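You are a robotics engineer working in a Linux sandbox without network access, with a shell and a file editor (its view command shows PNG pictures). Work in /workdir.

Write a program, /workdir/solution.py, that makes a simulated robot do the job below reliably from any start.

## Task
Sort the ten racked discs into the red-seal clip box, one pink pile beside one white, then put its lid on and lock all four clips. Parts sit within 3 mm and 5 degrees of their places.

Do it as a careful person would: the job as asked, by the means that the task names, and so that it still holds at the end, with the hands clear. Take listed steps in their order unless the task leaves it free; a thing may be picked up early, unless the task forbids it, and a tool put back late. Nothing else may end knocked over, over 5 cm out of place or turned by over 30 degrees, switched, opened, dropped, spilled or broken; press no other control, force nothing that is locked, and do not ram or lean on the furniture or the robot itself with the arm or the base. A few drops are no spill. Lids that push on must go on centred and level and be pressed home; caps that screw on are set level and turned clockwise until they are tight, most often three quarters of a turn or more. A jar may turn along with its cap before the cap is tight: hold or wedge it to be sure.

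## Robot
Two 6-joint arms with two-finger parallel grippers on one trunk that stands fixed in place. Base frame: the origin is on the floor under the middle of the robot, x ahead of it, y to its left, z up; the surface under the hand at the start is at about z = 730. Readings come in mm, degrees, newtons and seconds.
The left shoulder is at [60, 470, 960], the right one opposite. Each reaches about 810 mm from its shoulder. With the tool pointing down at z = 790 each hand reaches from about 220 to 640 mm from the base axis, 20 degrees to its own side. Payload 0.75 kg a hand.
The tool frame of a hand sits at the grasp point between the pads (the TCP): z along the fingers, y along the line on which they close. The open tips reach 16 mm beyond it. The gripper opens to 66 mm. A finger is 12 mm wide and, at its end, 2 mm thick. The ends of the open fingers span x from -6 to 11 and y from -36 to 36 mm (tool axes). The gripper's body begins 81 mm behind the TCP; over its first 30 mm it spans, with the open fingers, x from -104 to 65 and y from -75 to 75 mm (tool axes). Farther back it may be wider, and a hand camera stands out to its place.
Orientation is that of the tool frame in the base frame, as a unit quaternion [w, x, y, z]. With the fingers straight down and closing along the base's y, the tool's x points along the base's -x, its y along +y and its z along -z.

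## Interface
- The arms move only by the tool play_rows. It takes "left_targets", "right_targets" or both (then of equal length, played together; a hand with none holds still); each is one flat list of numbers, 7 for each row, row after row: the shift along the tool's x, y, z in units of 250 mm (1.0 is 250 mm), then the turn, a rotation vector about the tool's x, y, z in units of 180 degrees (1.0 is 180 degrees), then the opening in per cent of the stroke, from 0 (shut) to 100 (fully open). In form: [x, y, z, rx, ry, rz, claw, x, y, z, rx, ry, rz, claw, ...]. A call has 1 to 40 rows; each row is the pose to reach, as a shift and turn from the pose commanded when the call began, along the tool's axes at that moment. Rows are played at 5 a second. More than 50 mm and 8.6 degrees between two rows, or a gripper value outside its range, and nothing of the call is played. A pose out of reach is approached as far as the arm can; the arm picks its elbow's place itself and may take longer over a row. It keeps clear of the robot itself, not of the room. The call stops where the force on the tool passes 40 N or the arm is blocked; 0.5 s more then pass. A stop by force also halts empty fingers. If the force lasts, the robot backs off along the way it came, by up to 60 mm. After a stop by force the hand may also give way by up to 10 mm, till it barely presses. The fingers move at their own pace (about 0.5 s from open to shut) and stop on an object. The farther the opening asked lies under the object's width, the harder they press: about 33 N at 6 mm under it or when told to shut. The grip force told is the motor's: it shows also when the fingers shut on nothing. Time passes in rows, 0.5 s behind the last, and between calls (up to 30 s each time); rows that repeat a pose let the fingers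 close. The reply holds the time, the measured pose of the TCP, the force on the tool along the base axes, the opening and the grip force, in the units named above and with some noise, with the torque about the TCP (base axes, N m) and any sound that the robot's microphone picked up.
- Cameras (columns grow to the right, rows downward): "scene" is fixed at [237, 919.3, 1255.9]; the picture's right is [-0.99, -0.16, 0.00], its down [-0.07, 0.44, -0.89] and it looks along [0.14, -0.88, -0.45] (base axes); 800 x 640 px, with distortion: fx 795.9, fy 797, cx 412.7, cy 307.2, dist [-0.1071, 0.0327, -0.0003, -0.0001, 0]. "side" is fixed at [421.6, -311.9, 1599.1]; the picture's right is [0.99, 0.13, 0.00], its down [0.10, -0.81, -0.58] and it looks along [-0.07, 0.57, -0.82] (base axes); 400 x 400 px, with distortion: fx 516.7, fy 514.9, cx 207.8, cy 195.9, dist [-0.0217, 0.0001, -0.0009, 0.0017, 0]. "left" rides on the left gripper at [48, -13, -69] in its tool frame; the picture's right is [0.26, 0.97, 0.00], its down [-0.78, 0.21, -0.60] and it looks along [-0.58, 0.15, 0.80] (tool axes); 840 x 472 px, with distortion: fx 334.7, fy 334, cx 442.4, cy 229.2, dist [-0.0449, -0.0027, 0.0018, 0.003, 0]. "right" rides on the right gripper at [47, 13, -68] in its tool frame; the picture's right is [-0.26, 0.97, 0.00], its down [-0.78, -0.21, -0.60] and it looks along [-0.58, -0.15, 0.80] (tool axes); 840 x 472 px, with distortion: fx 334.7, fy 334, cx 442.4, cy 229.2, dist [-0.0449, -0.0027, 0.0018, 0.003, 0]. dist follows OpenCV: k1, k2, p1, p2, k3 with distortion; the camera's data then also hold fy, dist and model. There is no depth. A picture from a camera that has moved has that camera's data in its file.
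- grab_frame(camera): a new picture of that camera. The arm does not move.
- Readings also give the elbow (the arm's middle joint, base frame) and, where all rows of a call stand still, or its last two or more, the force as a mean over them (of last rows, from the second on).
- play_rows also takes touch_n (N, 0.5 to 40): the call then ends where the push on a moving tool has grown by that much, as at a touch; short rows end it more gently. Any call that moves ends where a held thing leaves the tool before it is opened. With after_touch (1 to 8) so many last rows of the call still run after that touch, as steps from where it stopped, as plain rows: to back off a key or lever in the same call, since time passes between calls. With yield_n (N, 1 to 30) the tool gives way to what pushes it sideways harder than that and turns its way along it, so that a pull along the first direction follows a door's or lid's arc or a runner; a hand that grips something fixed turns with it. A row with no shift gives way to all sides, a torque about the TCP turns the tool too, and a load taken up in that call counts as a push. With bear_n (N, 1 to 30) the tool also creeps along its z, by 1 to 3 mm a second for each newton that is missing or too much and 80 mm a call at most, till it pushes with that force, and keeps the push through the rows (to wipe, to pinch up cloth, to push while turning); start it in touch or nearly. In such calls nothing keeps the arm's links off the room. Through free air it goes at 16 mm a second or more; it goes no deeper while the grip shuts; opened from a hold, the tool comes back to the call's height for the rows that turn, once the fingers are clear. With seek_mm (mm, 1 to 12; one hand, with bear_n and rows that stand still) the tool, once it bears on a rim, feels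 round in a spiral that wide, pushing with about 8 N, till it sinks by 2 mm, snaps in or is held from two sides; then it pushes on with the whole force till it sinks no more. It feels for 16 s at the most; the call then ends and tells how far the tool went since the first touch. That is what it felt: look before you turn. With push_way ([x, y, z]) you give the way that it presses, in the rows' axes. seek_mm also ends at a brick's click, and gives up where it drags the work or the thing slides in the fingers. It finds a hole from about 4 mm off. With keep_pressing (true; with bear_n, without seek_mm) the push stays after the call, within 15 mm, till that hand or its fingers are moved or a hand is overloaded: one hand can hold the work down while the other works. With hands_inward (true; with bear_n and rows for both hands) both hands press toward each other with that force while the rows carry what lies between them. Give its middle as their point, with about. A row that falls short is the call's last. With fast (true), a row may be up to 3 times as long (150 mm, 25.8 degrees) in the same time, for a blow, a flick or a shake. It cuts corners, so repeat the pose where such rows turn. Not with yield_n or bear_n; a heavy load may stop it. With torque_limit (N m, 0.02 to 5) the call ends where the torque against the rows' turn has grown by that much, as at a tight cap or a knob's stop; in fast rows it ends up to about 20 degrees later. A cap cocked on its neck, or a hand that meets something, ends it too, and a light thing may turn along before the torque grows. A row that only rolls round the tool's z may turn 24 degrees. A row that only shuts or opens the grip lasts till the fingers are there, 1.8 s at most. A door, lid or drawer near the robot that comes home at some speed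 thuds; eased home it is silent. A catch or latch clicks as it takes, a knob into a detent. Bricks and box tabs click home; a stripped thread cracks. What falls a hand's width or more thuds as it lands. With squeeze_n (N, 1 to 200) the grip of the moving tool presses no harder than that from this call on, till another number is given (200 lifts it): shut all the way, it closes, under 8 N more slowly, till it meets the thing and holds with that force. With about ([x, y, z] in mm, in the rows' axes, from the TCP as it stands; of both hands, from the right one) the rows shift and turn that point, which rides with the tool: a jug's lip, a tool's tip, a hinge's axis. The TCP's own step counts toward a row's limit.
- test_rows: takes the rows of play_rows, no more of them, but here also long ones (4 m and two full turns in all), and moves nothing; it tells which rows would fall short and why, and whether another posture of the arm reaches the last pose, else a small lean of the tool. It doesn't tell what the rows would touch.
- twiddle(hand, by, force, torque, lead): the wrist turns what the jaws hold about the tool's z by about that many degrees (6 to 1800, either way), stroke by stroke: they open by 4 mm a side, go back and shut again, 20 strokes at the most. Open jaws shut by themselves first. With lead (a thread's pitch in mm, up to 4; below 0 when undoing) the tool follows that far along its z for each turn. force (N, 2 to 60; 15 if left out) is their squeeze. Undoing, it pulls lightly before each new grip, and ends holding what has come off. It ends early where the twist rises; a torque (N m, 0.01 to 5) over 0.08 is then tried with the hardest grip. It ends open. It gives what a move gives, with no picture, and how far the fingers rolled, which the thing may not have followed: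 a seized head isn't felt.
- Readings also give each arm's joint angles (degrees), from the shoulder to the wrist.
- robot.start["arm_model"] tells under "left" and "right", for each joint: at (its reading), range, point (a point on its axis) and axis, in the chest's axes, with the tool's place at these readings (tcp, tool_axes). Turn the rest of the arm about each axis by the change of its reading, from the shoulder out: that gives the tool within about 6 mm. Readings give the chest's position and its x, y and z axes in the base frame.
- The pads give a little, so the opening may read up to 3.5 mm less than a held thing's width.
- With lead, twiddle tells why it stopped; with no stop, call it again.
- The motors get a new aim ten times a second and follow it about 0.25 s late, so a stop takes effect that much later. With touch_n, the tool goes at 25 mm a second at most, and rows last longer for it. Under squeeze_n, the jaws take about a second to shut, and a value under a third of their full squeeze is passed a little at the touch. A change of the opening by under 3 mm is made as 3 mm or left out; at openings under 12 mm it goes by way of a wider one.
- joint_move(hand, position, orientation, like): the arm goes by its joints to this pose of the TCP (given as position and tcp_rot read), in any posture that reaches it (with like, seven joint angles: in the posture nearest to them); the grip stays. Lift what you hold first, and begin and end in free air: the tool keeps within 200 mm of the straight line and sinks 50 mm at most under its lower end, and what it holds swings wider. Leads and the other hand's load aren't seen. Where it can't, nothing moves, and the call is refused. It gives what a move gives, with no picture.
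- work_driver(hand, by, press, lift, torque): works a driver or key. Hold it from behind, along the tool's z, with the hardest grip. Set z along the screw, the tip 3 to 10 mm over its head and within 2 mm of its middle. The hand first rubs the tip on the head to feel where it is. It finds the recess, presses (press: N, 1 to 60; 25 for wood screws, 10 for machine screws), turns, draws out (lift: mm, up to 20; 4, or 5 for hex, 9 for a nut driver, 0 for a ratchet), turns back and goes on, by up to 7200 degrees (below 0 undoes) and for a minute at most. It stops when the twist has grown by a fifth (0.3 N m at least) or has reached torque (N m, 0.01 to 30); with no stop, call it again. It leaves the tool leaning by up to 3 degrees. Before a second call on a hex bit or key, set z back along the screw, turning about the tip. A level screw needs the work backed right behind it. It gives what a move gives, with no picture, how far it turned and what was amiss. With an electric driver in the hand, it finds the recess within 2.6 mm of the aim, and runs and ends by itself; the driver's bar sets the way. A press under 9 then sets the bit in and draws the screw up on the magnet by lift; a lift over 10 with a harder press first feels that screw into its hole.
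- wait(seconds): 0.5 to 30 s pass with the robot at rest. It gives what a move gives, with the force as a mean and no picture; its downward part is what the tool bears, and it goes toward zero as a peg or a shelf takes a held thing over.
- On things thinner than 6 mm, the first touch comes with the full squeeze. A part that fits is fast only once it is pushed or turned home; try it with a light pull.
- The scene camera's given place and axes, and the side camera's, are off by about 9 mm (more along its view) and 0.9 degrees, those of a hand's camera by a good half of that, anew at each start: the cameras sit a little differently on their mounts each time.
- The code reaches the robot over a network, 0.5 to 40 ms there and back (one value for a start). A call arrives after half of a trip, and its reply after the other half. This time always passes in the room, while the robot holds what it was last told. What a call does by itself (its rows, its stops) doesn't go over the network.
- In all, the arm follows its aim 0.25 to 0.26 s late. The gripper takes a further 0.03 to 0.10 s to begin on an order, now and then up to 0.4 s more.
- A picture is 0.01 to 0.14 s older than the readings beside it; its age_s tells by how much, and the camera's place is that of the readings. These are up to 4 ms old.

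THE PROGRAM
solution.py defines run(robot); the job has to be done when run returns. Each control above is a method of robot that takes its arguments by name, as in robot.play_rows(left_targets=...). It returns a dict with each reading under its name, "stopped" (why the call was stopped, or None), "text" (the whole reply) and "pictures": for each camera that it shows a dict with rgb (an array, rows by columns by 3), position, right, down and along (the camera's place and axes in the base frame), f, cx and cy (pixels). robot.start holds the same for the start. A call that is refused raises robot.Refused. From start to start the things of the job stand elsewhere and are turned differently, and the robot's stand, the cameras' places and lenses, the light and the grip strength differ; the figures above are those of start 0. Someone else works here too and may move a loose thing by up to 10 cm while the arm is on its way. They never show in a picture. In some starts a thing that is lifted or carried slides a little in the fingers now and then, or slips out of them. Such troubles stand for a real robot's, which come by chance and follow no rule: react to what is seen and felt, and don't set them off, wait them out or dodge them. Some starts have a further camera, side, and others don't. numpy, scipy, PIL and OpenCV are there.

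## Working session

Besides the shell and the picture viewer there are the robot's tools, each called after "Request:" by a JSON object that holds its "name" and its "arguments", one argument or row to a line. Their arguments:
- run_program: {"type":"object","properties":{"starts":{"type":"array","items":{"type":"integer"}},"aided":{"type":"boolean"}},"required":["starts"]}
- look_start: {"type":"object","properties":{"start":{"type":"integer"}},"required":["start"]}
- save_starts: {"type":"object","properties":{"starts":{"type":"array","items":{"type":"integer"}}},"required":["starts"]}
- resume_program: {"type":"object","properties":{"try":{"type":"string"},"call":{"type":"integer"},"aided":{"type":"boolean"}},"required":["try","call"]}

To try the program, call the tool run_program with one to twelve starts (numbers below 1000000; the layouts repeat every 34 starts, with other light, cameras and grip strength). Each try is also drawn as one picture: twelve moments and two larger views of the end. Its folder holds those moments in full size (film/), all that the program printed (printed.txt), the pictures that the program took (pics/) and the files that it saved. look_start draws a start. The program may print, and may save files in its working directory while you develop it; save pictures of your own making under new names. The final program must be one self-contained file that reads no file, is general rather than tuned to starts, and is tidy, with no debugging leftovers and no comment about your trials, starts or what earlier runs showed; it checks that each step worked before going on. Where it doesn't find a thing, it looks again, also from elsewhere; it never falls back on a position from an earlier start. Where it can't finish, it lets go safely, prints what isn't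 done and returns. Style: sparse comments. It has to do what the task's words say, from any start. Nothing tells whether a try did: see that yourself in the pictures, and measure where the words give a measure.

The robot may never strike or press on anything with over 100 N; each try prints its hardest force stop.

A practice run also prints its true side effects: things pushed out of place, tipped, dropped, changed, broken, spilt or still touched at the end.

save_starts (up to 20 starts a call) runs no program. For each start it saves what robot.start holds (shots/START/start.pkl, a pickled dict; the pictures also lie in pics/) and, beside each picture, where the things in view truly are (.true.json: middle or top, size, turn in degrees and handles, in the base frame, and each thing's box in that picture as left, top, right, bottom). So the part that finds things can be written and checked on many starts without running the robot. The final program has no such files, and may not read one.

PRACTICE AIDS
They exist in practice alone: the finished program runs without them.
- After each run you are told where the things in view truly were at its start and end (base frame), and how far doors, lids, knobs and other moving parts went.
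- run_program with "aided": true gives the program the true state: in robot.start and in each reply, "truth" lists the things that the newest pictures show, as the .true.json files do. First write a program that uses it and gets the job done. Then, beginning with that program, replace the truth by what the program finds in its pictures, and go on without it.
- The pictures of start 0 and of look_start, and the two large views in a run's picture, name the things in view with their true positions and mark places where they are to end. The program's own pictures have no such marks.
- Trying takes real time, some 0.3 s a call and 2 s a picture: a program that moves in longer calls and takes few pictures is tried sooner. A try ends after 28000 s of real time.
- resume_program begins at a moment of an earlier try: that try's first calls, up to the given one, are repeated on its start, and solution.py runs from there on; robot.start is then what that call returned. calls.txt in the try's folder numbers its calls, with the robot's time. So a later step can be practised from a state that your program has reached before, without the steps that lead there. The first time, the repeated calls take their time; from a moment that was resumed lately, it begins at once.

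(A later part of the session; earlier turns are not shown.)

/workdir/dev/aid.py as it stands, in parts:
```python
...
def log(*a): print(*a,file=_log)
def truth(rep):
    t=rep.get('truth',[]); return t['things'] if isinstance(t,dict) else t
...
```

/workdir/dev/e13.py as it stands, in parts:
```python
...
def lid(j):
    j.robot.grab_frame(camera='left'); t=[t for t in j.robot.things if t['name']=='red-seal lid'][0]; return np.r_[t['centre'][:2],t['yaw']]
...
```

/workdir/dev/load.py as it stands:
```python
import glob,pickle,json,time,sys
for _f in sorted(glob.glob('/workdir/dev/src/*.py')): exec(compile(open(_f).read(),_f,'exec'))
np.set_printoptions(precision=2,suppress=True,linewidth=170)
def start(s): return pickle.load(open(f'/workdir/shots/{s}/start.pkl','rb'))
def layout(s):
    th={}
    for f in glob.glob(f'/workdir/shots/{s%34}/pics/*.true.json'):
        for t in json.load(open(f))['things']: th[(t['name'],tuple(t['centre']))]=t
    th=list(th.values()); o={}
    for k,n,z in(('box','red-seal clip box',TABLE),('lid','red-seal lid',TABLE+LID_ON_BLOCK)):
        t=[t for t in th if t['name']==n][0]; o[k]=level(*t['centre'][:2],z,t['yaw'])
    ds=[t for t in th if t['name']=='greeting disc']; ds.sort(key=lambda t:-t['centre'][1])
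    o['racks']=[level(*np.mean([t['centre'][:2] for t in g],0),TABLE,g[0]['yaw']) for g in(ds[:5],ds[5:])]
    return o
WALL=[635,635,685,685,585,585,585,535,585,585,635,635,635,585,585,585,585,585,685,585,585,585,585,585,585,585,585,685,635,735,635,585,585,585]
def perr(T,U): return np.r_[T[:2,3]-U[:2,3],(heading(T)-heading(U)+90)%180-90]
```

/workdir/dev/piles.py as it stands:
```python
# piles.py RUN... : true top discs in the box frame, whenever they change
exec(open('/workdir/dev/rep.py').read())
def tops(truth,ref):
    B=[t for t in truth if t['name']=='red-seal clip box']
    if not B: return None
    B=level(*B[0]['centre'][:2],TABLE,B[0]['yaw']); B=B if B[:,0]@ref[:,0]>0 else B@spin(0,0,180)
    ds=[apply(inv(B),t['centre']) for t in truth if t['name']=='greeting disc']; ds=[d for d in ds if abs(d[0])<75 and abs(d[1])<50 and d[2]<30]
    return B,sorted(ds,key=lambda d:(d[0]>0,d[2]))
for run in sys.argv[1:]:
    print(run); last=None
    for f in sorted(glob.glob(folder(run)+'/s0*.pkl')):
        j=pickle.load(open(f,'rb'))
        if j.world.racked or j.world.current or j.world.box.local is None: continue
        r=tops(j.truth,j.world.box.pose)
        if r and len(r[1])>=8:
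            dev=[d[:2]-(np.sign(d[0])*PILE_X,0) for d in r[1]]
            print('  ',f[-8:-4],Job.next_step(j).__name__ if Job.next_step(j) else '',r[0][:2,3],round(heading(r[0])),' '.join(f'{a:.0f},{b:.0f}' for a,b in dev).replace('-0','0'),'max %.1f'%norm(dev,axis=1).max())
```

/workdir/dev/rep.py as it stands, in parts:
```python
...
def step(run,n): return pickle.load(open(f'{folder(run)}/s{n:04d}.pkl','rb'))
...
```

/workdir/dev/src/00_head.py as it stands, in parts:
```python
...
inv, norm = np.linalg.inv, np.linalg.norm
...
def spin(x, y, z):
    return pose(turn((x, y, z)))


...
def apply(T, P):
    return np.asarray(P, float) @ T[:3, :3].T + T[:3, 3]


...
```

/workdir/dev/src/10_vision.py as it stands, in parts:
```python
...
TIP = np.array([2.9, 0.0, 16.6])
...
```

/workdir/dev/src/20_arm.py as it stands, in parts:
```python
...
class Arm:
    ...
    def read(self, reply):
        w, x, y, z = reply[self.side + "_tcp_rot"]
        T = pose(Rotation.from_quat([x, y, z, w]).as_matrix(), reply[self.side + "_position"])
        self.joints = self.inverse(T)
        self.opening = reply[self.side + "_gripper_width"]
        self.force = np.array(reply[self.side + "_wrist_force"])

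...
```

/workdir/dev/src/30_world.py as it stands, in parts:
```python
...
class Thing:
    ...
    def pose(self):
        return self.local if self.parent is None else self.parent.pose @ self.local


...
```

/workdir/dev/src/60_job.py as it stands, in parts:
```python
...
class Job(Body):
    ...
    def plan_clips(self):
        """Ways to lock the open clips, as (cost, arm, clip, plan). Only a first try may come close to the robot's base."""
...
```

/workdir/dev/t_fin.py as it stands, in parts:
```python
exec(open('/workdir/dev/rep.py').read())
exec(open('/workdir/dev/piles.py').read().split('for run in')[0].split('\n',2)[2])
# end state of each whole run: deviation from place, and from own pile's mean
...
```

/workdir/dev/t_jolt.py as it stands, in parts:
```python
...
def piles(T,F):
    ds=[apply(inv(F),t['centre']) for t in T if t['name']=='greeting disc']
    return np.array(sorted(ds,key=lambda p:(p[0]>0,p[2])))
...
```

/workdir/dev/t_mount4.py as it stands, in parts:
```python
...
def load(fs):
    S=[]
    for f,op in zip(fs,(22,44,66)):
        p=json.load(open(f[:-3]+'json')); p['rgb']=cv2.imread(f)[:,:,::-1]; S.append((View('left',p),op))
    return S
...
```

```bash
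cd /workdir; awk '/== #[0-9]+ lock_clip/{p=1} p' runs/096_start157/log.txt | cut -c1-200 | head -50
```

```text
== #557 lock_clip t=666 wall=589,39,0.3,s12 
  #559 l t0.0 o61.0 corr[-0.4  0.  -0.4] r0:51/51 r1:41/41 lid:97/98 Elid[ 5.3 -1.5  0.1]
  #563 l t0.1 o61.0 corr[ 0.1 -0.2 -0.2] !r0:16/39 r1:43/43 lid:92/92 Elid[ 5.3 -1.5  0.1]
   #567 play_rows None ['heard: click']
  #570 l t0.2 o49.7 corr[0.  0.1 0. ] r0:50/74 r1:32/32 lid:83/85 Elid[ 6.8 -1.1 -0.2]
== #570 lock_clip t=688 wall=588,39,0.2,s12 
  #572 l t0.0 o60.7 corr[-0.1 -0.1  0.2] r0:49/49 r1:29/30 lid:76/76 Elid[ 5.9 -1.3 -0.3]
  #576 l t0.0 o60.7 corr[-0.  -0.1  0. ] r0:40/40 !r1:9/10 lid:71/71 Elid[ 5.9 -1.4 -0.2]
   #580 play_rows None ['heard: click']
  #583 l t0.1 o49.7 corr[-0.1 -0.1  0. ] r0:23/23 r1:32/35 lid:71/71 Elid[ 5.9 -2.  -0.1]
== #583 lock_clip t=708 wall=588,39,0.2,s12 
  #585 l t0.1 o60.7 corr[-0.   0.1 -0.2] r1:66/76 lid:77/77 Elid[ 5.4 -1.8 -0.1]
  #589 l t0.1 o60.7 corr[-0.1 -0.  -0.1] r1:62/77 lid:66/66 Elid[ 5.1 -1.7  0. ]
   #590 play_rows None ['heard: click']
  #593 l t0.1 o49.3 corr[-0.1  0.1 -0.2] r1:57/72 lid:74/75 Elid[ 4.9 -1.7 -0.3]
== #593 lock_clip t=727 wall=588,39,0.2,s12 
  press
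  #595 l t0.1 o40.3 corr[ 0.2 -0.1  0.1] r0:19/19 r1:73/73 lid:86/86 Elid[ 4.9 -1.8 -0.2]
  #600 l t0.1 o40.3 corr[-0.2 -0.1  0.1] r0:49/49 r1:69/69 lid:121/121 Elid[ 5.  -1.2 -0.1]
== #600 lock_clip t=737 wall=588,39,0.2,s12 
  #602 l t0.1 o60.5 corr[ 0.   0.2 -0.2] r1:58/58 lid:126/127 Elid[ 4.9 -1.2 -0. ]
  #606 l t0.1 o60.5 corr[-0.1 -0.1 -0.1] r1:56/56 lid:123/124 Elid[ 4.9 -1.1 -0. ]
   #610 play_rows None ["left hand out of reach, approached as far as the arm can: row 2 (row 2: the arm would meet the robot's body; short by 5.0 mm and 2.0 degrees)"]
   #612 play_rows None ['heard: click']
  #613 l t0.1 o49.1 corr[0.2 0.1 0.1] r1:53/53 lid:124/125 Elid[ 4.9 -2.6  0.3]
TROUBLE a clip did not click
== #614 lock_clip t=755 wall=588,39,0.2,s12 
  press
  #617 l t0.1 o40.1 corr[-0.2 -0.1 -0.2] r1:50/58 lid:79/80 Elid[ 4.8 -2.3  0.2]
  #622 l t0.1 o40.1 corr[-0.1  0.2  0.1] r1:76/76 lid:122/123 Elid[ 5.  -2.3  0.1]
== #622 lock_clip t=766 wall=588,39,0.2,s12 
  #624 l t0.1 o61.2 corr[-0.1 -0.3  0.2] !r0:13/13 lid:106/114 Elid[ 5.  -1.9  0.1]
  #628 l t0.1 o61.2 corr[-0.  0. -0.] !r0:12/12 lid:108/110 Elid[ 5.  -1.8  0. ]
  #637 l t0.1 o49.7 corr[-0.1  0.1  0. ] r0:22/23 lid:82/82 Elid[ 4.  -2.   0.1]
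TROUBLE a clip did not click
== #638 lock_clip t=796 wall=588,39,0.2,s12 
  #640 l t0.1 o60.7 corr[-0.  0.  0.] !r0:14/14 lid:109/114 Elid[ 4.1 -1.9  0.1]
  #644 l t0.1 o60.7 corr[-0.  -0.1  0.1] !r0:13/13 lid:99/106 Elid[ 4.1 -1.7  0.1]
  #654 l t0.1 o47.5 corr[-0.1 -0.1  0.1] r0:23/24 lid:98/98 Elid[ 4.3 -1.1 -0.2]
TROUBLE a clip did not click
== #655 lock_clip t=822 wall=588,39,0.2,s12 
  #657 l t0.1 o60.5 corr[0.2 0.1 0.1] r0:16/16 lid:113/116 Elid[ 4.4 -1.1 -0.2]
  #659 l t0.1 o60.5 corr[-0.  -0.   0.1] !r0:12/12 lid:93/99 Elid[ 4.4 -1.1 -0.2]
  #669 l t0.1 o47.9 corr[-0.1 -0.1  0.1] r0:27/27 lid:74/74 Elid[ 4.  -1.5  0. ]
TROUBLE a clip did not click
== #670 inspect t=846 wall=588,39,0.2,s12 
  #672 l t0.1 o65.9 corr[-0.  0. -0.] r0:67/68 r1:39/39 lid:124/124 Elid[ 4.2 -1.6  0. ]
  #674 l t0.1 o65.9 corr[ 0.2 -0.   0. ] r0:93/93 lid:135/141 Elid[ 4.3 -1.5  0. ]
  #676 l t0.1 o65.9 corr[-0.3  0.1 -0. ] r0:26/26 r1:103/104 lid:138/138 Elid[ 4.2 -1.7  0. ]
  #678 l t0.1 o65.9 corr[0.  0.1 0.1] r0:35/35 r1:25/25 lid:124/125 Elid[ 4.2 -1.6 -0. ]
```

```bash
cd /workdir; awk '/== #369 /{p=1} /== #439 /{p=0} p' runs/096_start155/log.txt | cut -c1-250; ls runs/096_start155/ | grep -E "^(v|w)0(3[6-9]|4[0-3])"
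```

```text
== #369 lay_disc t=456 wall=587,63,-0.6,s11 0.01
  plan white (np.float64(2.0405526668888303), (0, 24, 180))
  square 1 1
  scene#372 r0:104/104 r1:78/104 box:158/160 lid:135/160 disc:50/50 slide [-0. -0. -0.]
  #371 r t0.5 o0.2 corr[-0.2  0.3 -0.1] r0:104/104 !r1:78/104 box:158/160 !lid:135/160 disc:50/50 P:45/46 W:21/27 Ebox[ 2.9 -2.5  0.3] held[ 2.9  0.2 33.5  0.2] inbox[ 33.8  37.5 107.2] err[ 0.1  0.2 -0.8]
  scene#375 r0:104/104 r1:78/104 box:135/137 lid:126/160 disc:37/50 slide [ 0. -0. -0.]
  #374 r t0.6 o0.2 corr[ 0.1  0.2 -0.2] !r0:104/104 !r1:78/104 box:135/137 lid:126/160 !disc:37/50 P:42/48 W:10/11 Ebox[ 3.  -2.6  0.3] Elid[ 3.5 -3.4  0.3] held[ 2.9  0.2 33.5  0.2] inbox[34.  37.8 58. ] err[-0.6  0.3 -1. ]
  scene#380 r0:104/104 r1:77/104 box:140/142 lid:139/160 disc:21/48 slide [-0. -0. -0.]
  #379 r t0.6 o0.2 corr[ 0.  -0.1 -0.4] !r0:104/104 !r1:77/104 box:140/142 lid:139/160 !disc:21/48 P:38/38 Ebox[ 3.  -2.6  0.3] Elid[ 3.4 -3.5  0.3] held[ 2.9  0.2 33.5  0.2] inbox[33.3 38.1 38.7] err[-0.3 -0.3 -1.3]
  square -1 1
  scene#388 r0:104/104 r1:67/94 box:158/160 lid:124/160 disc:50/50 slide [ 0. -0. -0.]
  #387 r t0.5 o0.2 corr[ 0.2 -0.2 -0. ] !r0:104/104 r1:67/94 box:158/160 lid:124/160 disc:50/50 !W:27/51 Ebox[ 3.  -2.6  0.4] Elid[ 3.3 -3.5  0.3] held[ 3.1  0.1 33.3  0.1] inbox[-32.9  38.3 107.6] err[-0.1  1.  -1.4]
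  scene#392 r0:104/104 r1:64/74 box:132/138 lid:122/160 disc:41/50 slide [ 0. -0. -0.]
  #391 r t0.5 o0.2 corr[-0.1  0.  -0.1] !r0:104/104 r1:64/74 box:132/138 lid:122/160 !disc:41/50 !W:25/55 Ebox[ 2.9 -2.8  0.3] Elid[ 3.2 -3.7  0.3] held[ 3.1  0.1 33.3  0.1] inbox[-32.5  37.9  57.4] err[-0.7  0.5 -0.6]
  scene#397 r0:104/104 r1:64/72 box:135/142 lid:122/160 disc:26/47 slide [ 0. -0. -0.]
  #396 r t0.4 o0.2 corr[-0.1 -0.2 -0.2] !r0:104/104 r1:64/72 box:135/142 lid:122/160 !disc:26/47 !W:17/43 Ebox[ 2.9 -2.9  0.3] Elid[ 3.1 -3.8  0.2] held[ 3.1  0.1 33.3  0.1] inbox[-33.4  36.6  40.3] err[-0.8  0.3 -0.7]
  square -1 -1
  scene#408 r0:104/104 r1:63/72 box:135/137 lid:125/160 disc:48/50 slide [ 0. -0. -0.]
  #407 r t0.4 o0.2 corr[ 0.1 -0.2  0.1] !r0:104/104 r1:63/72 box:135/137 lid:125/160 disc:48/50 W:35/35 Ebox[ 2.9 -2.8  0.3] Elid[ 3.1 -3.9  0.2] held[ 3.1  0.1 33.3  0.1] inbox[-32.3 -39.5 109.2] err[-1.   0.6 -0.8]
  scene#412 r0:104/104 r1:66/75 box:140/146 lid:123/160 disc:24/50 slide [ 0. -0. -0.]
  #411 r t0.7 o0.2 corr[ 0.1 -0.1  0.7] !r0:104/104 r1:66/75 box:140/146 !lid:123/160 disc:24/50 !P:6/16 !W:9/47 Ebox[ 4.  -8.3 -1.6] held[ 3.2  0.1 33.1 -0. ] inbox[-32.5 -37.9  57.5] err[ 0.9 -5.8  0.5]
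  #416 r t0.2 o0.2 corr[-0.3  0.2 -0. ] !r0:11/11 r1:26/26 !box:10/28 disc:24/31 !P:7/19 !W:9/47 held[ 3.4  0.  33.  -0.1] inbox[-33.4 -38.2  41.3] err[ 1.  -6.1  0.3]
TROUBLE the box was lost from sight
== #417 lay_disc t=506 wall=587,63,-0.6,s11 0.00
  plan white (np.float64(2.694857551135665), (0, 24, 180))
  #419 r t0.2 o0.2 corr[ 0.3 -0.9 -0.7] r0:22/30 box:32/33 lid:96/96 disc:27/32 !P:8/39 !W:6/46 Ebox[ 3.5 -7.8 -1.8] Elid[ 3.  -4.2  0.2] held[ 3.7  0.  32.9 -0.1] inbox[-40.8  -0.2 115.5] err[ 0.8 -5.6 -1.5]
  #423 r t0.2 o0.2 corr[0.  0.1 0. ] !r0:8/14 box:19/29 lid:86/86 disc:24/32 !P:13/33 !W:5/46 Ebox[ 3.4 -7.8 -1.8] Elid[ 3.  -4.3  0.3] held[ 3.8  0.  32.9 -0.1] inbox[-51.4  -3.9  63.4] err[ 1.  -6.3 -0.6]
  #426 r t0.2 o0.2 corr[ 0.  -0.4 -0.8] box:23/28 lid:76/76 disc:19/32 !P:5/31 !W:8/37 Ebox[ 3.2 -7.5 -1.8] Elid[ 2.9 -4.5  0.3] held[ 4.   0.  32.9 -0.1] inbox[-54.1   0.7  40.4] err[ 0.6 -5.6 -1.6]
  #433 r t0.4 o28.5 corr[0.2 0.4 0.4] r0:18/25 !box:18/50 lid:47/71 !disc:26/51 !P:1/17 !W:9/27 Elid[ 3.  -4.7  0.4] LEAN[-35.6  -0.   15.5] slope15 finger0.9 true[-32.8   8.2  13. ]T169
  #437 r t0.2 o66.0 corr[-0.4 -0.8  0.4] r0:66/66 box:129/140 lid:114/116 !P:9/56 !W:25/60 Ebox[ 3.2 -6.7 -1.4] Elid[ 2.9 -5.2  0.3]
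  #439 r t0.4 o66.0 corr[-0.4 -0.8 -0.3] !r0:35/85 box:116/129 lid:81/84 P:44/58 W:33/60 Ebox[ 3.1 -6.4 -1.3] Elid[ 2.9 -5.4  0.3]
  true piles [-35.6  -6.1   3. ] [-34.5  -7.    4. ] [-35.5  -7.1   6. ] [-35.9   8.9   7. ] [34.8 -8.   3. ] [33.8 -8.1  5. ]T1 [34.9 -9.   6. ]T1 [35.7 -6.9  8. ]T1 [35.8 -7.9  9. ]T1 [35.9 -8.9 11. ]T179
  est piles [array([35.1, -5. ]), array([-35.1,  -5.7])] 
v0361.jpg
v0365.jpg
v0369.jpg
v0371.jpg
v0374.jpg
v0379.jpg
v0387.jpg
v0391.jpg
v0396.jpg
v0407.jpg
v0411.jpg
v0416.jpg
v0419.jpg
v0423.jpg
v0426.jpg
v0433.jpg
v0437.jpg
v0439.jpg
w0372.jpg
w0375.jpg
w0380.jpg
w0388.jpg
w0392.jpg
w0397.jpg
w0408.jpg
w0412.jpg
```

```bash
cd /workdir; cat dev/src/50_robot.py; sed -n 1,119p dev/src/00_head.py
```

```text
# ------------------------------------------------------- moving and looking

class Body:
    """Moves the arms and takes pictures, keeping the world estimate up to date."""

    def __init__(self, robot):
        self.robot = robot
        self.arms = {side: Arm(side, robot.start) for side in SIDES}
        self.world = World(self.arms, View("scene", robot.start["pictures"]["scene"]))
        self.parked = set()
        self.clicks = self.snaps = 0
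        self.lost = True

    def take(self, reply):
        self.clicks += reply["text"].count("click")
        self.snaps += reply["text"].count("snap")
        for arm in self.arms.values():
            before = arm.joints
            arm.read(reply)
            self.world.travelled(arm, arm.joints - before)

    def send(self, arm, commands, openings, pressing=False):
        """Plays joint commands; raises Trouble if the arm was stopped or fell short."""
        self.parked.discard(arm)
        try:
            reply = self.robot.play_rows(**{arm.side + "_targets": arm.rows(commands, openings)})
        except self.robot.Refused as refusal:
            raise Trouble(f"a move was refused ({refusal})") from None
        self.take(reply)
        arm.command, arm.asked = commands[-1], openings[-1]
        if "left the tool" in (reply["stopped"] or ""):
            self.lose(self.held(arm))
        resting = arm.joints - arm.lags(arm.joints).mean(0)
        length, angle = gap(arm.forward(resting), arm.forward(arm.command))
        if reply["stopped"] or "out of reach" in reply["text"] or (not pressing and (length > 22 or angle > 7)):
            arm.command, arm.in_step = arm.joints if reply["stopped"] else resting, False
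            raise Trouble(f"the {arm.side} arm did not get there ({reply['stopped'] or 'it fell short'})")

    def push(self, arm, commands, openings):
        """Plays commands that lie beyond what the tool touches."""
        rows = [(q, opening) for a, b, opening in zip([arm.command, *commands], commands, openings)
                for q in dense(arm, [a, b])]
        self.send(arm, *zip(*rows), pressing=True)

    def lift_off(self, arm, poses):
        """Ends a press briskly, and goes on through these poses."""
        commands = [arm.bearing(T, 0 * Z) for T in (arm.pose, *poses)]
        self.push(arm, [0.4 * arm.command + 0.6 * commands[0], *commands[1:]], [arm.asked] * len(commands))

    def resync(self, arm):
        """In free air, gives an absolute command, so that later rows start from a known pose."""
        command = arm.joints - arm.lags(arm.joints).mean(0)
        T = arm.forward(command)
        x, y, z, w = Rotation.from_matrix(T[:3, :3]).as_quat().tolist()
        try:
            self.take(self.robot.joint_move(hand=arm.side, position=T[:3, 3].tolist(), orientation=[w, x, y, z]))
        except self.robot.Refused:
            return
        arm.command, arm.in_step = command, True

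    def follow(self, arm, path, opening=None, rest=1):
        """Leads an arm along a path of readings."""
        commands = arm.commands(path)
        commands = dense(arm, [arm.command] + commands) + commands[-1:] * rest
        for i in range(0, len(commands), 40):
            part = commands[i:i + 40]
            self.send(arm, part, [arm.asked if opening is None else opening] * len(part))

    def straight(self, arm, *goals, step=12.0, **options):
        """Moves the tool straight through true poses, step mm a row."""
        path = []
        for start, goal in zip((arm.pose, *goals), goals):
            length, angle = gap(start, goal)
            n = int(max(1, np.ceil(length / step), np.ceil(angle / min(6, step / 2))))
            path += [arm.aim(blend(start, goal, i / n)) for i in range(1, n + 1)]
        if any(abs(b - a).max() > 35 or b[2] < 5 for a, b in zip([arm.joints] + path, path)):
            raise Trouble("a straight move is out of the arm's reach")
        self.follow(arm, path, **options)

    def rise(self, arm, height, **options):
        """Lifts the tool straight up, or a little inward where the arm is nearly stretched."""
        self.straight(arm, lifted(arm, arm.pose, height, 0.15 * arm.stretched), **options)

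    def nudge(self, arm, goal, within=0.6, tries=3):
        """Brings the tool to a true pose nearby, in free air, learning the joints' lag on the way."""
        for _ in range(tries):
            before, wanted = arm.joints, arm.aim(goal)
            if norm(apply(arm.pose, TIP) - apply(goal, TIP)) < within and gap(arm.pose, goal)[1] < min(within, 0.6):
                return
            self.straight(arm, goal, step=6, rest=2)
            miss = np.clip(arm.joints - wanted, -0.6, 0.6) * (abs(wanted - before) > 0.03)
            share = np.where(wanted > before, [[0.8], [0.2]], [[0.2], [0.8]])
            arm.trim = np.clip(arm.trim + share * miss, -1.2, 1.2)

    def grip(self, arm, opening, rows=3):
        self.send(arm, [arm.command] * rows, [opening] * rows)

    def held(self, arm):
        return next((t for t in (self.world.disc, self.world.lid) if t.parent is arm), None)

    def lose(self, thing):
        """Notes that a thing has slipped out of the fingers."""
        world = self.world
        if thing is world.disc:
            world.drop_disc()
        elif thing is world.lid:
            world.place(thing, level(*thing.pose[:2, 3], TABLE + LID_ON_TABLE, heading(thing.pose)), 10 * RESTING)
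            self.lost = True

    def room(self, arm, skip=()):
        return Room(self.world, skip, self.held(arm))

    def travel(self, arm, goal, opening=None):
        """Takes the tool to a true pose round whatever is in the way, the other arm parked."""
        for other in self.arms.values():
            if other is not arm:
                self.park(other)
        self.go(arm, goal, opening)

    def go(self, arm, goal, opening=None):
        if not arm.in_step:
            self.resync(arm)
        wide = max(arm.opening, opening or 0)
        path = route(arm, self.room(arm), arm.aim(goal), wide)
        last = path[-1] - path[-2]
        self.follow(arm, path[:-1] + [path[-1] - share * last for share in (0.4, 0.12, 0)], opening, rest=2)

    def park(self, arm):
        if arm not in self.parked:
            self.go(arm, shift(250, arm.shoulder[1], 1080) @ DOWN)
            self.parked.add(arm)

    def picture(self, name):
        view = View(name, self.robot.grab_frame(camera=name)["pictures"][name])
        self.world.predict(view)
        for arm in self.arms.values():
            to_camera = inv(view.pose) @ arm.pose
            for hull, sign in itertools.product(FINGER_HULLS, (1, -1)):
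                view.hide(apply(to_camera, (hull + arm.opening / 2 * Y) * (1, sign, 1)))
            if arm.side != name:
                for solid in PALM:
                    view.hide(apply(to_camera, solid.points))
                joints = (arm.shoulder - 100 * Z, arm.shoulder, arm.elbow(arm.joints), apply(arm.pose, -HAND * Z))
                for ends in zip(joints, joints[1:]):
                    view.hide(apply(inv(view.pose), np.vstack([end + grid(*[(-35, 35)] * 3) for end in ends])))
        return view


def dense(arm, commands):
    """Fills in commands so that no row is too long; the first is left out."""
    out = []
    for a, b in zip(commands, commands[1:]):
        length, angle = gap(arm.forward(a), arm.forward(b))
        n = int(max(1, np.ceil(length / 44), np.ceil(angle / 7.8)))
        out += [b] if n == 1 else dense(arm, [a + (b - a) * i / n for i in range(n + 1)])
    return out
"""Sort the racked discs into the clip box, put its lid on and lock the clips.

Lengths are in mm, angles in degrees, poses are 4 x 4 matrices.
"""
import contextlib
import itertools

import cv2
import numpy as np
from scipy.linalg import block_diag
from scipy.ndimage import maximum_filter1d
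from scipy.spatial import ConvexHull, distance_matrix
from scipy.spatial.transform import Rotation

inv, norm = np.linalg.inv, np.linalg.norm
X, Y, Z = np.eye(3)
RNG = np.random.default_rng(0)
SIDES = ("left", "right")
TABLE, TABLE_EDGE = 730.0, 250.0
BENCH_EDGE, BENCH_TOP, PRESSED = 185.0, 835.0, 25.0

DISC_R, DISC_T, DISC_PITCH = 35.0, 1.2, 1.5
SLOTS = (-72.0, -36.0, 0.0, 36.0, 72.0)
RACK = np.array([41.2, 90.3, 27.5])
DISC_IN_RACK = 45.0
BOX = np.array([79.5, 52.0, 60.0])
BOX_FLOOR = 2.2
PILE_X = 35.3
# The lid's frame lies in the plane of its seal.
LID = np.array([82.5, 55.0])
LID_ON_TABLE, LID_ON_BLOCK, LID_ON_BOX = 7.5, 48.25, 63.6
BLOCK = np.array([45.0, 25.0, 45.0])
HINGE = np.array([83.0, 54.4])
FLAP_HALF, FLAP_LENGTH = (28.7, 52.5), 21.0


class Trouble(Exception):
    """A step could not be done."""


# ---------------------------------------------------------------- geometry

def turn(v):
    return Rotation.from_rotvec(np.radians(v)).as_matrix()


def rotvec(R):
    return Rotation.from_matrix(R[:3, :3]).as_rotvec(degrees=True)


def pose(R=np.eye(3), p=(0, 0, 0)):
    T = np.eye(4)
    T[:3, :3], T[:3, 3] = R, p
    return T


def shift(x, y, z):
    return pose(p=(x, y, z))


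def up(height):
    return shift(0, 0, height)


def spin(x, y, z):
    return pose(turn((x, y, z)))


def twist(v):
    return pose(turn(v[3:]), v[:3])


def untwist(T):
    return np.r_[T[:3, 3], rotvec(T)]


def apply(T, P):
    return np.asarray(P, float) @ T[:3, :3].T + T[:3, 3]


def unit(v):
    return v / (norm(v, axis=-1, keepdims=True) + 1e-12)


def heading(T):
    return np.degrees(np.arctan2(T[1, 0], T[0, 0]))


def level(x, y, z, yaw):
    return pose(turn((0, 0, yaw)), (x, y, z))


def adjoint(T):
    """Turns a small motion of a frame into that of a frame which sits at T in it."""
    back, A = T[:3, :3].T, np.zeros((6, 6))
    A[:3, :3] = A[3:, 3:] = back
    A[:3, 3:] = back @ np.radians(np.cross(np.eye(3), T[:3, 3])).T
    return A


def blend(A, B, t):
    R = A[:3, :3] @ turn(t * rotvec(inv(A) @ B))
    return pose(R, A[:3, 3] + t * (B[:3, 3] - A[:3, 3]))


def gap(A, B):
    return norm(A[:3, 3] - B[:3, 3]), norm(rotvec(inv(A) @ B))


def grid(*axes):
    return np.stack(np.meshgrid(*axes, indexing="ij"), -1).reshape(-1, len(axes)).astype(float)


def circle(radius, count):
    a = np.radians((np.arange(count) + 0.5) * 360 / count)
    return radius * np.c_[np.cos(a), 0 * a, np.sin(a)]


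DOWN = spin(0, 180, 0)
```

```bash
cd /workdir; sed -n 400,418p runs/096_start155/calls.txt | cut -c1-200; cd runs/096_start155; python3 - <<'E'
import cv2,numpy as np
a=[cv2.imread(f'v0{n}.jpg') for n in (407,411)]
w=[cv2.imread(f'w0{n}.jpg') for n in (408,412)]
import pickle
print([x.shape for x in a+w])
h,wd=w[0].shape[:2]
w=[cv2.resize(x[int(h*.2):int(h*.7),int(wd*.3):int(wd*.85)],(a[0].shape[1],int(a[0].shape[1]*h*.5/(wd*.55)))) for x in w]
cv2.imwrite('/workdir/dev/m.png',np.vstack([np.hstack(a),np.hstack(w)]))
E
```

```text
400 487.2 s play_rows
401 488.8 s play_rows
402 489.9 s play_rows
403 491.0 s play_rows
404 492.0 s play_rows
405 493.7 s play_rows
406 495.9 s play_rows
407 495.9 s grab_frame
408 496.0 s grab_frame
409 498.3 s play_rows
410 499.4 s play_rows
411 499.5 s grab_frame
412 499.7 s grab_frame
413 501.3 s play_rows
414 502.5 s play_rows
415 503.6 s play_rows
416 503.7 s grab_frame
417 505.6 s play_rows
418 510.4 s play_rows
[(472, 840, 3), (472, 840, 3), (640, 800, 3), (640, 800, 3)]
```

View /workdir/dev/m.png

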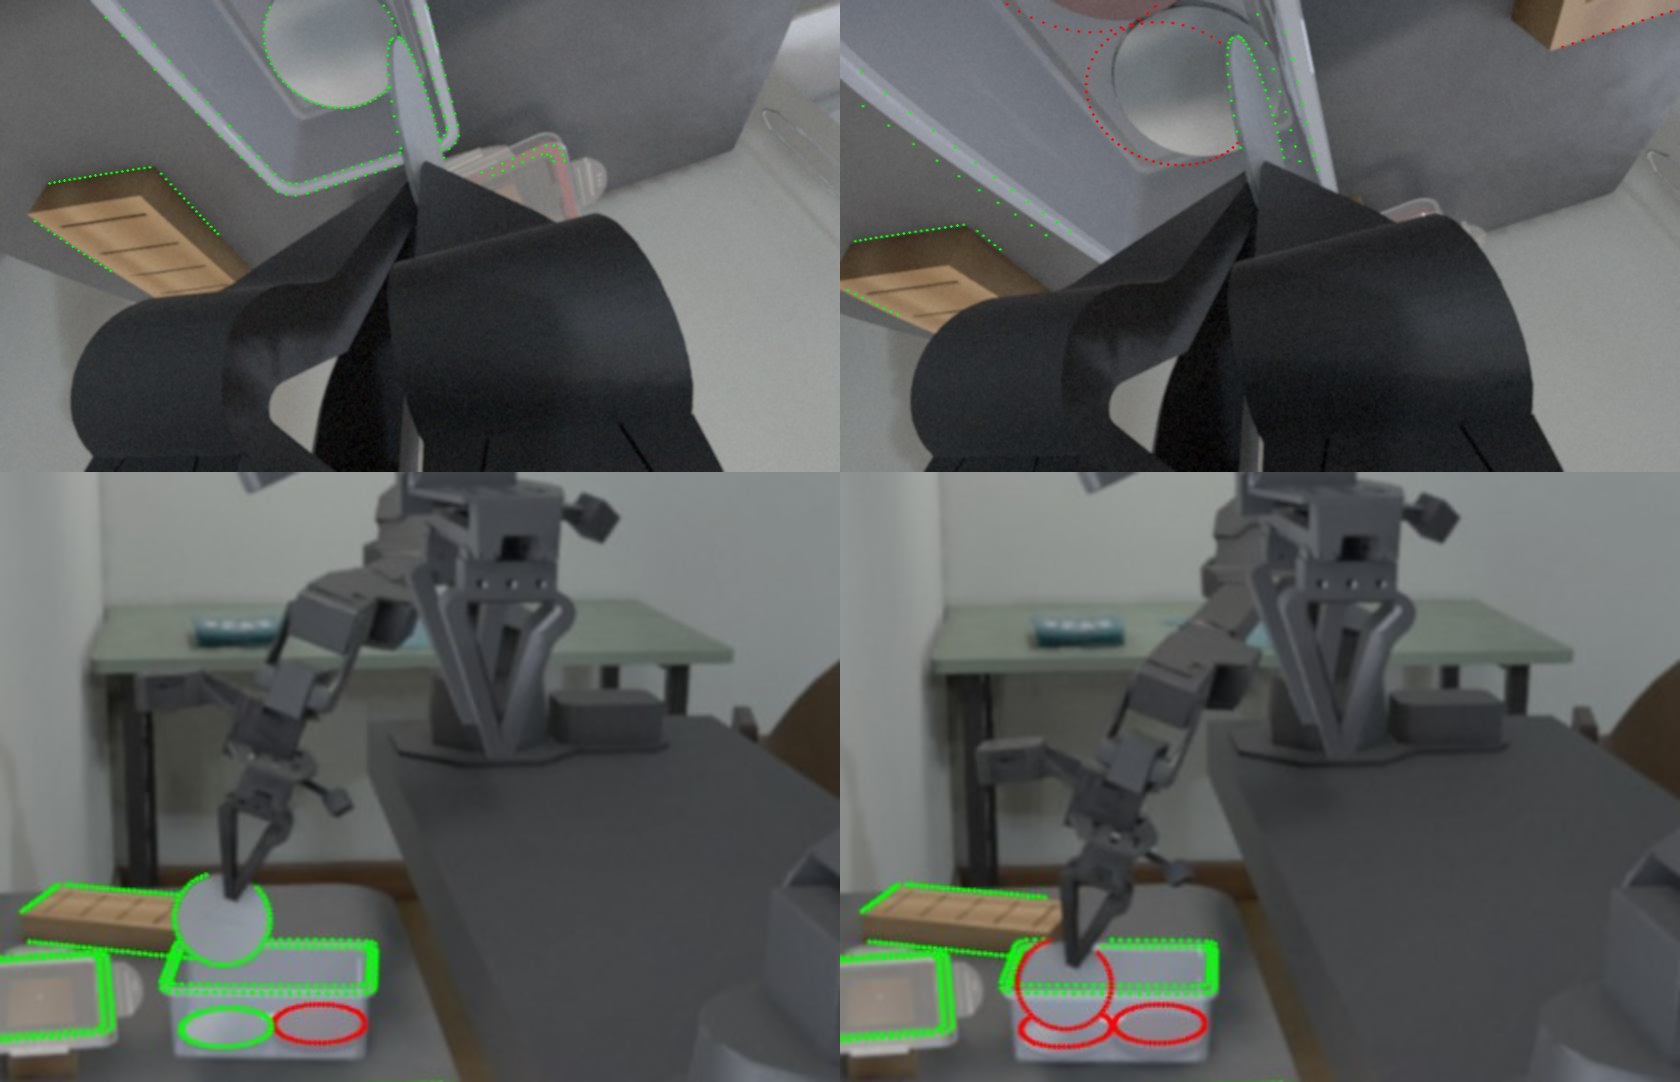

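```bash
cd /workdir; python3 - <<'E'
exec(open('/workdir/dev/rep.py').read())
for n in (407,411,416,419):
    j=pickle.load(open(f'runs/096_start155/l{n:04d}.pkl','rb'))
    B=[t for t in j.truth if t['name']=='red-seal clip box'][0]
    print(n,B['centre'],B['yaw'],B['tilt'],[ (t['centre'],t['yaw']) for t in j.truth if t['name']=='greeting disc'])
    a=j.arms['right']; print('   force',a.force,'tip',apply(inv(j.world.box.pose)@a.pose,TIP))
print([k for k in j.truth[0]])
E
cat dev/rep.py; sed -n '/^class Room/,/^def choose/p' dev/src/40_plan.py
```

```text
407 [319.0, 47.0, 760.0] -7.0 0 [([285.0, 53.0, 735.0], -87.0), ([354.0, 43.0, 733.0], -107.0), ([284.0, 54.0, 736.0], -88.0), ([284.0, 53.0, 733.0], -88.0), ([353.0, 45.0, 734.0], -105.0), ([355.0, 43.0, 736.0], -103.0), ([283.0, 51.0, 738.0], -90.0), ([347.0, 7.0, 771.0], 173.0), ([283.0, 52.0, 739.0], -74.0), ([283.0, 53.0, 740.0], 59.0)]
   force [ -5.9 -18.9  -0.6] tip [-26.6 -38.3 124.8]
411 [319.0, 47.0, 760.0] -7.0 0 [([285.0, 53.0, 735.0], -87.0), ([354.0, 43.0, 733.0], -107.0), ([284.0, 54.0, 736.0], -88.0), ([284.0, 53.0, 733.0], -88.0), ([353.0, 45.0, 734.0], -105.0), ([355.0, 43.0, 736.0], -103.0), ([283.0, 51.0, 738.0], -90.0), ([355.0, 83.0, 840.0], 173.0), ([283.0, 52.0, 739.0], -74.0), ([283.0, 53.0, 740.0], 59.0)]
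   force [-3.2 -9.8  1.2] tip [-27.  -37.3  72.3]
416 [318.0, 53.0, 760.0] -5.0 0 [([285.0, 65.0, 735.0], -85.0), ([355.0, 57.0, 733.0], -104.0), ([284.0, 65.0, 736.0], -87.0), ([284.0, 64.0, 733.0], -86.0), ([354.0, 58.0, 734.0], -102.0), ([355.0, 58.0, 736.0], -100.0), ([284.0, 64.0, 738.0], -88.0), ([354.0, 82.0, 787.0], 173.0), ([283.0, 64.0, 739.0], -72.0), ([284.0, 65.0, 741.0], 61.0)]
   force [ -7.4 -19.5   3.7] tip [-28.4 -36.9  56.8]
419 [318.0, 53.0, 760.0] -5.0 0 [([285.0, 64.0, 735.0], -86.0), ([354.0, 56.0, 733.0], -104.0), ([284.0, 65.0, 737.0], -87.0), ([284.0, 64.0, 733.0], -87.0), ([353.0, 58.0, 735.0], -102.0), ([354.0, 57.0, 736.0], -99.0), ([283.0, 63.0, 738.0], -88.0), ([355.0, 82.0, 771.0], 173.0), ([283.0, 64.0, 739.0], -73.0), ([283.0, 65.0, 741.0], 60.0)]
   force [-1.4  0.2 -5.2] tip [-33.3  -2.1 131.1]
['name', 'centre', 'size', 'yaw', 'tilt', 'foot_top_z']
import os,tempfile
exec(open('/workdir/dev/load.py').read())
_d=os.getcwd(); os.chdir(tempfile.mkdtemp()); exec(open('/workdir/dev/aid.py').read()); os.chdir(_d); E=type('E',(Dbg,),{}); _register()
class Replay:
    def __init__(s,run,j): s.files=sorted((f for f in glob.glob(run+'/pics/*.png') if '/000_' not in f),key=lambda f:int(f.split('/')[-1].split('_')[0])); s.pic=j.pic; s.n=0; s.things=j.truth
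    def grab_frame(s,camera):
        f=s.files[s.pic]; s.pic+=1; assert camera in f,f
        p=json.load(open(f[:-3]+'json')); p['rgb']=cv2.imread(f)[:,:,::-1]; s.file=f
        return {'pictures':{camera:p}}
def folder(run): return glob.glob(f'/workdir/runs/{run}' if '_' in str(run) else f'/workdir/runs/{run:03d}_*')[0]
def at(run,n):
    run=folder(run); j=pickle.load(open(f'{run}/l{n:04d}.pkl','rb')); j.robot=Replay(run,j)
    side=j.robot.files[j.pic].split('_')[-1][:-4]
    return j,j.arms.get(side)
def step(run,n): return pickle.load(open(f'{folder(run)}/s{n:04d}.pkl','rb'))
def looks(run): return [int(f[-8:-4]) for f in sorted(glob.glob(f'{folder(run)}/l[0-9]*.pkl'))]
class Room:
    """What a hand must keep clear of, as the world stands now."""

    def __init__(self, world, skip=(), held=None, pressing=False):
        # The robot keeps its commands clear of its base, and a command that presses lies well below the hand.
        self.bench_top = BENCH_TOP + PRESSED * pressing
        clouds = [grid((BENCH_EDGE,), np.arange(-500, 600, 10), (self.bench_top,))]
        clouds += [arm.shoulder + CLOUDS["turret"] for arm in world.arms.values()]
        clouds += [apply(t.pose, CLOUDS[t.kind]) for t in world.loose
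                   if t.local is not None and not isinstance(t.parent, Arm) and t not in skip]
        clouds += [apply(T, CLOUDS["disc"]) for disc, T in world.standing()
                   if disc is not world.current or not isinstance(world.disc.parent, Arm)]
        if world.block_pose is not None:
            clouds.append(apply(world.block_pose, CLOUDS["block"]))
        self.points, self.to_wall = np.vstack(clouds), -inv(world.wall.pose)[0]
        racks = [rack.pose[1, 3] for rack in world.racks if rack.local is not None]
        self.sides = np.add(sorted(racks) if len(racks) == 2 else (-200, 370), (-100, 100))
        self.load = []
        if held is not None:
            self.load = [Solid(apply(held.local, LID_SHAPE if held.kind == "lid" else DISC_SHAPE), 0)]

    def clearance(self, T, opening):
        P = apply(inv(T), self.points)
        P = np.vstack([P[norm(P - (0, 0, -60), axis=1) < 230], (0, 0, 999)])
        least = np.inf
        for solids, sign, out in ((PALM + self.load, 1, 0), (FINGER, 1, opening / 2), (FINGER, -1, opening / 2)):
            mirror = np.array([1, sign, 1])
            for solid in solids:
                x, y, z = apply(T, (solid.points + out * Y) * mirror).T
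                # Cords and fittings may hang on the wall to either side of the work.
                fittings = np.minimum(abs(y - np.clip(y, *self.sides)), 40)
                wall = self.to_wall[0] * x + self.to_wall[1] * y + self.to_wall[3] - fittings
                fixed = np.min([z - TABLE, wall, np.maximum(x - BENCH_EDGE, z - self.bench_top)])
                least = min(least, min(fixed, solid.distance(P * mirror - out * Y)) - solid.room)
        return least


def crowded(world, thing):
    """Whether a rack, or the lid with the box under it, all but touches something else."""
    own = apply(thing.pose, CLOUDS["box" if thing is world.lid else "rack"])[:, :2]
    others = [apply(t.pose, CLOUDS[t.kind]) for t in world.loose if t is not thing and t.parent is None]
    others = np.vstack([*others, apply(world.block_pose, CLOUDS["block"])])
    return own[:, 0].min() < BENCH_EDGE + 4 or distance_matrix(own, others[:, :2]).min() < 6


def strain(arm, q):
    """How awkward a posture is, and how far it lies from the present one."""
    near_limit = np.maximum(14 - np.minimum(q - JOINT_LOW, JOINT_HIGH - q), 0).sum()
    return 0.5 * near_limit + 0.02 * abs(q[3]) + 0.01 * abs(q[5]) + 0.008 * abs(q - arm.joints).sum()


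def choose(arm, room, options, opening, need=2.0, ample=10.0):
```

```bash
cd /workdir; cat dev/clipaid.py | head -30; python3 - <<'E'
exec(open('/workdir/dev/rep.py').read())
exec(open('/workdir/dev/piles.py').read().split('for run in')[0].split('\n',2)[2])
for d in sorted(glob.glob('/workdir/runs/096_*')):
    L=open(d+'/log.txt').read(); ns=[int(x) for x in re.findall(r'== #(\d+) (?:lock_clip|inspect)',L)]
    for a,b in zip(ns,ns[1:]):
        j=step(d.split('/')[-1],a); k2=step(d.split('/')[-1],b)
        ch=j.plan_clips()
        B0,B1=[[t for t in x.truth if t['name']=='red-seal clip box'] for x in (j,k2)]
        if not(B0 and B1): continue
        B0,B1=B0[0],B1[0]; mv=np.subtract(B1['centre'],B0['centre'])[:2]; dy=B1['yaw']-B0['yaw']
        if not ch: print(d[-3:],a,'press',mv,dy); continue
        c,arm,k,plan=min(ch,key=lambda c:c[0]); F=j.world.lid.pose@spin(0,0,90*k)
        clicks=re.findall(r'#(\d+) play_rows \w+ \[.heard: click',L); cl=[int(x)-a for x in clicks if a<int(x)<=b]
        print(d[-3:],a,b-a,arm.side[0],'k',k,np.round(plan),'c%.0f'%c,'mv',(F[:2,:2].T@mv).round(),dy,'click at',cl,'<<<' if norm(mv)>5 or abs(dy)>3 else '')
E
```

```text
def flaps(j): return ' '.join(f"{t['name'][8:11]}{t['now']:.1f}" for t in j.robot.things if 'dot' in t['name'])
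def state(j,arm,k,what):
    rep=j.robot.last
    v=j.picture(arm.side); mark(v,j.world,f'v{j.robot.n:04d}'); w=j.world
    F=inv(w.lid.pose@spin(0,0,90*k)@shift(HINGE[k%2],0,0))@arm.pose
    tips=sorted((apply(F,TIP+s*arm.opening/2*Y) for s in(1,-1)),key=lambda p:p[0])
    log(f'  #{j.robot.n}',what,f"o{arm.opening:.1f} g{rep[arm.side+'_grasp_force']:.0f} f{arm.force@(w.lid.pose@spin(0,0,90*k))[:3,:3]} in{tips[0][::2]} out{tips[1][::2]} roll{np.degrees(np.arcsin(-F[0,2])):.1f}",flaps(j),[(t['centre'],t['tilt']) for t in j.robot.things if t['name'].startswith('red-seal')])


152 503 12 r k 3 [-48   0  90   0] c2 mv [-1.  0.] -1.0 click at [9] 
152 515 11 r k 1 [-48   0 -90 -10] c4 mv [-3.  2.] 1.0 click at [8] 
152 526 13 l k 0 [-48   0 -90 -10] c9 mv [-1.  1.] 2.0 click at [10] 
152 539 12 r k 2 [-48.   7.  90.  40.] c24 mv [-0.  2.] 0.0 click at [9] 
153 530 13 l k 2 [-48   0  90   0] c2 mv [-2.  0.] 0.0 click at [10] 
153 543 12 l k 1 [-48   0  90   0] c2 mv [-2.  0.] 0.0 click at [9] 
153 555 11 l k 0 [-48   0 -90   0] c2 mv [-1. -1.] 0.0 click at [8] 
153 566 13 l k 3 [-48   0 -90   0] c2 mv [-3.  1.] 0.0 click at [10] 
154 565 10 l k 0 [-48   0  90   0] c2 mv [-1.  0.] -1.0 click at [7] 
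154 575 10 l k 2 [-48   0 -90   0] c2 mv [-1.  0.] 1.0 click at [7] 
154 585 10 l k 1 [-48   0 -90   0] c2 mv [-1.  0.] 0.0 click at [7] 
154 595 11 l k 3 [-48   0  90   0] c4 mv [-1. -1.] 0.0 click at [8] 
155 493 13 r k 1 [-48   0  90   0] c2 mv [0. 0.] 0.0 click at [10] 
155 506 14 l k 3 [-48   0 -90   0] c7 mv [-1. -0.] 0.0 click at [11] 
155 520 8 l k 2 [-48   0 -90 -10] c5 mv [-3.  2.] 1.0 click at [5] 
155 528 press [10. -2.] 0.0
155 535 13 l k 0 [-48   0  90   0] c26 mv [ 4. -8.] -1.0 click at [] <<<
156 565 10 l k 2 [-48   0  90   0] c1 mv [-2. -1.] 0.0 click at [7] 
156 575 10 l k 3 [-48   0 -90   0] c2 mv [-10.  -2.] 9.0 click at [7] <<<
156 585 12 l k 1 [-48   0  90   0] c2 mv [-1. -1.] -1.0 click at [9] 
156 597 11 l k 0 [-48   0 -90   0] c3 mv [-1.  0.] 1.0 click at [8] 
157 557 13 l k 3 [-48   0  90   0] c2 mv [ -9. -11.] 21.0 click at [10] <<<
157 570 13 l k 1 [-48   0 -90   0] c2 mv [-1. -0.] 0.0 click at [10] 
157 583 10 l k 0 [-48   0 -90 -10] c5 mv [-2.  2.] 1.0 click at [7] 
157 593 press [19.  0.] 0.0
157 600 14 l k 2 [-48.  -7.  90.   0.] c26 mv [ 6. -9.] -1.0 click at [12] <<<
157 614 press [29.  0.] 0.0
157 622 16 l k 2 [-48.  -7. -90.  40.] c35 mv [ 0. -7.] -1.0 click at [] <<<
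157 638 17 l k 2 [-48.  -7. -90.  40.] c54 mv [ 3. -5.] -2.0 click at [] <<<
157 655 15 l k 2 [-48   0 -90  40] c72 mv [ 1. -5.] 0.0 click at [] 
158 542 13 l k 1 [-48   0  90   0] c2 mv [-3. -0.] 0.0 click at [10] 
158 555 8 l k 2 [-48   0 -90   0] c3 mv [-1.  1.] 1.0 click at [5] 
158 563 12 l k 0 [-48   0  90  20] c6 mv [-1.  1.] 0.0 click at [9] 
158 575 8 l k 3 [-48   0 -90  20] c7 mv [-4. -1.] 0.0 click at [5] 
159 553 8 l k 0 [-48   0  90   0] c1 mv [-2. -1.] 0.0 click at [5] 
159 561 8 l k 1 [-48   0  90   0] c2 mv [-3.  1.] 0.0 click at [5] 
159 569 11 l k 2 [-48   0 -90   0] c3 mv [-1. -0.] 1.0 click at [8] 
159 580 9 l k 3 [-48. -30.  90.   0.] c31 mv [-2.  0.] -1.0 click at [6] 
160 537 13 r k 2 [-48   0  90   0] c2 mv [  4. -11.] -2.0 click at [10] <<<
160 550 15 l k 3 [-48   0 -90   0] c6 mv [-1.  1.] 0.0 click at [12] 
160 565 11 l k 0 [-48.  -7.  90. -10.] c7 mv [-1. -0.] 0.0 click at [8] 
160 576 14 r k 1 [-48   0  90  40] c17 mv [0. 2.] 1.0 click at [11] 
161 514 13 l k 1 [-48   0  90   0] c1 mv [-1. -1.] -1.0 click at [10] 
161 527 8 l k 3 [-48   0 -90   0] c2 mv [-1.  0.] 0.0 click at [5] 
161 535 12 l k 2 [-48   0 -90   0] c2 mv [ -7. -10.] 9.0 click at [9] <<<
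161 547 11 l k 0 [-48   0 -90  30] c11 mv [-3.  0.] 0.0 click at [8] 
162 549 11 l k 2 [-48   0  90   0] c1 mv [-1. -0.] 0.0 click at [8] 
162 560 12 l k 1 [-48   0  90   0] c2 mv [-0. -1.] -1.0 click at [9] 
162 572 8 l k 3 [-48   0 -90   0] c2 mv [-3.  1.] 1.0 click at [5] 
162 580 13 l k 0 [-48   0 -90  10] c4 mv [-2. -1.] 0.0 click at [10] 
163 701 13 l k 0 [-48   0 -90   0] c1 mv [0. 0.] 1.0 click at [10] 
163 714 12 l k 1 [-48   0  90   0] c2 mv [-1.  0.] -1.0 click at [9] 
163 726 11 l k 3 [-48   0 -90 -10] c4 mv [-3.  0.] 2.0 click at [8] 
163 737 11 r k 2 [-48   0  90   0] c7 mv [-1.  0.] -1.0 click at [8] 
```

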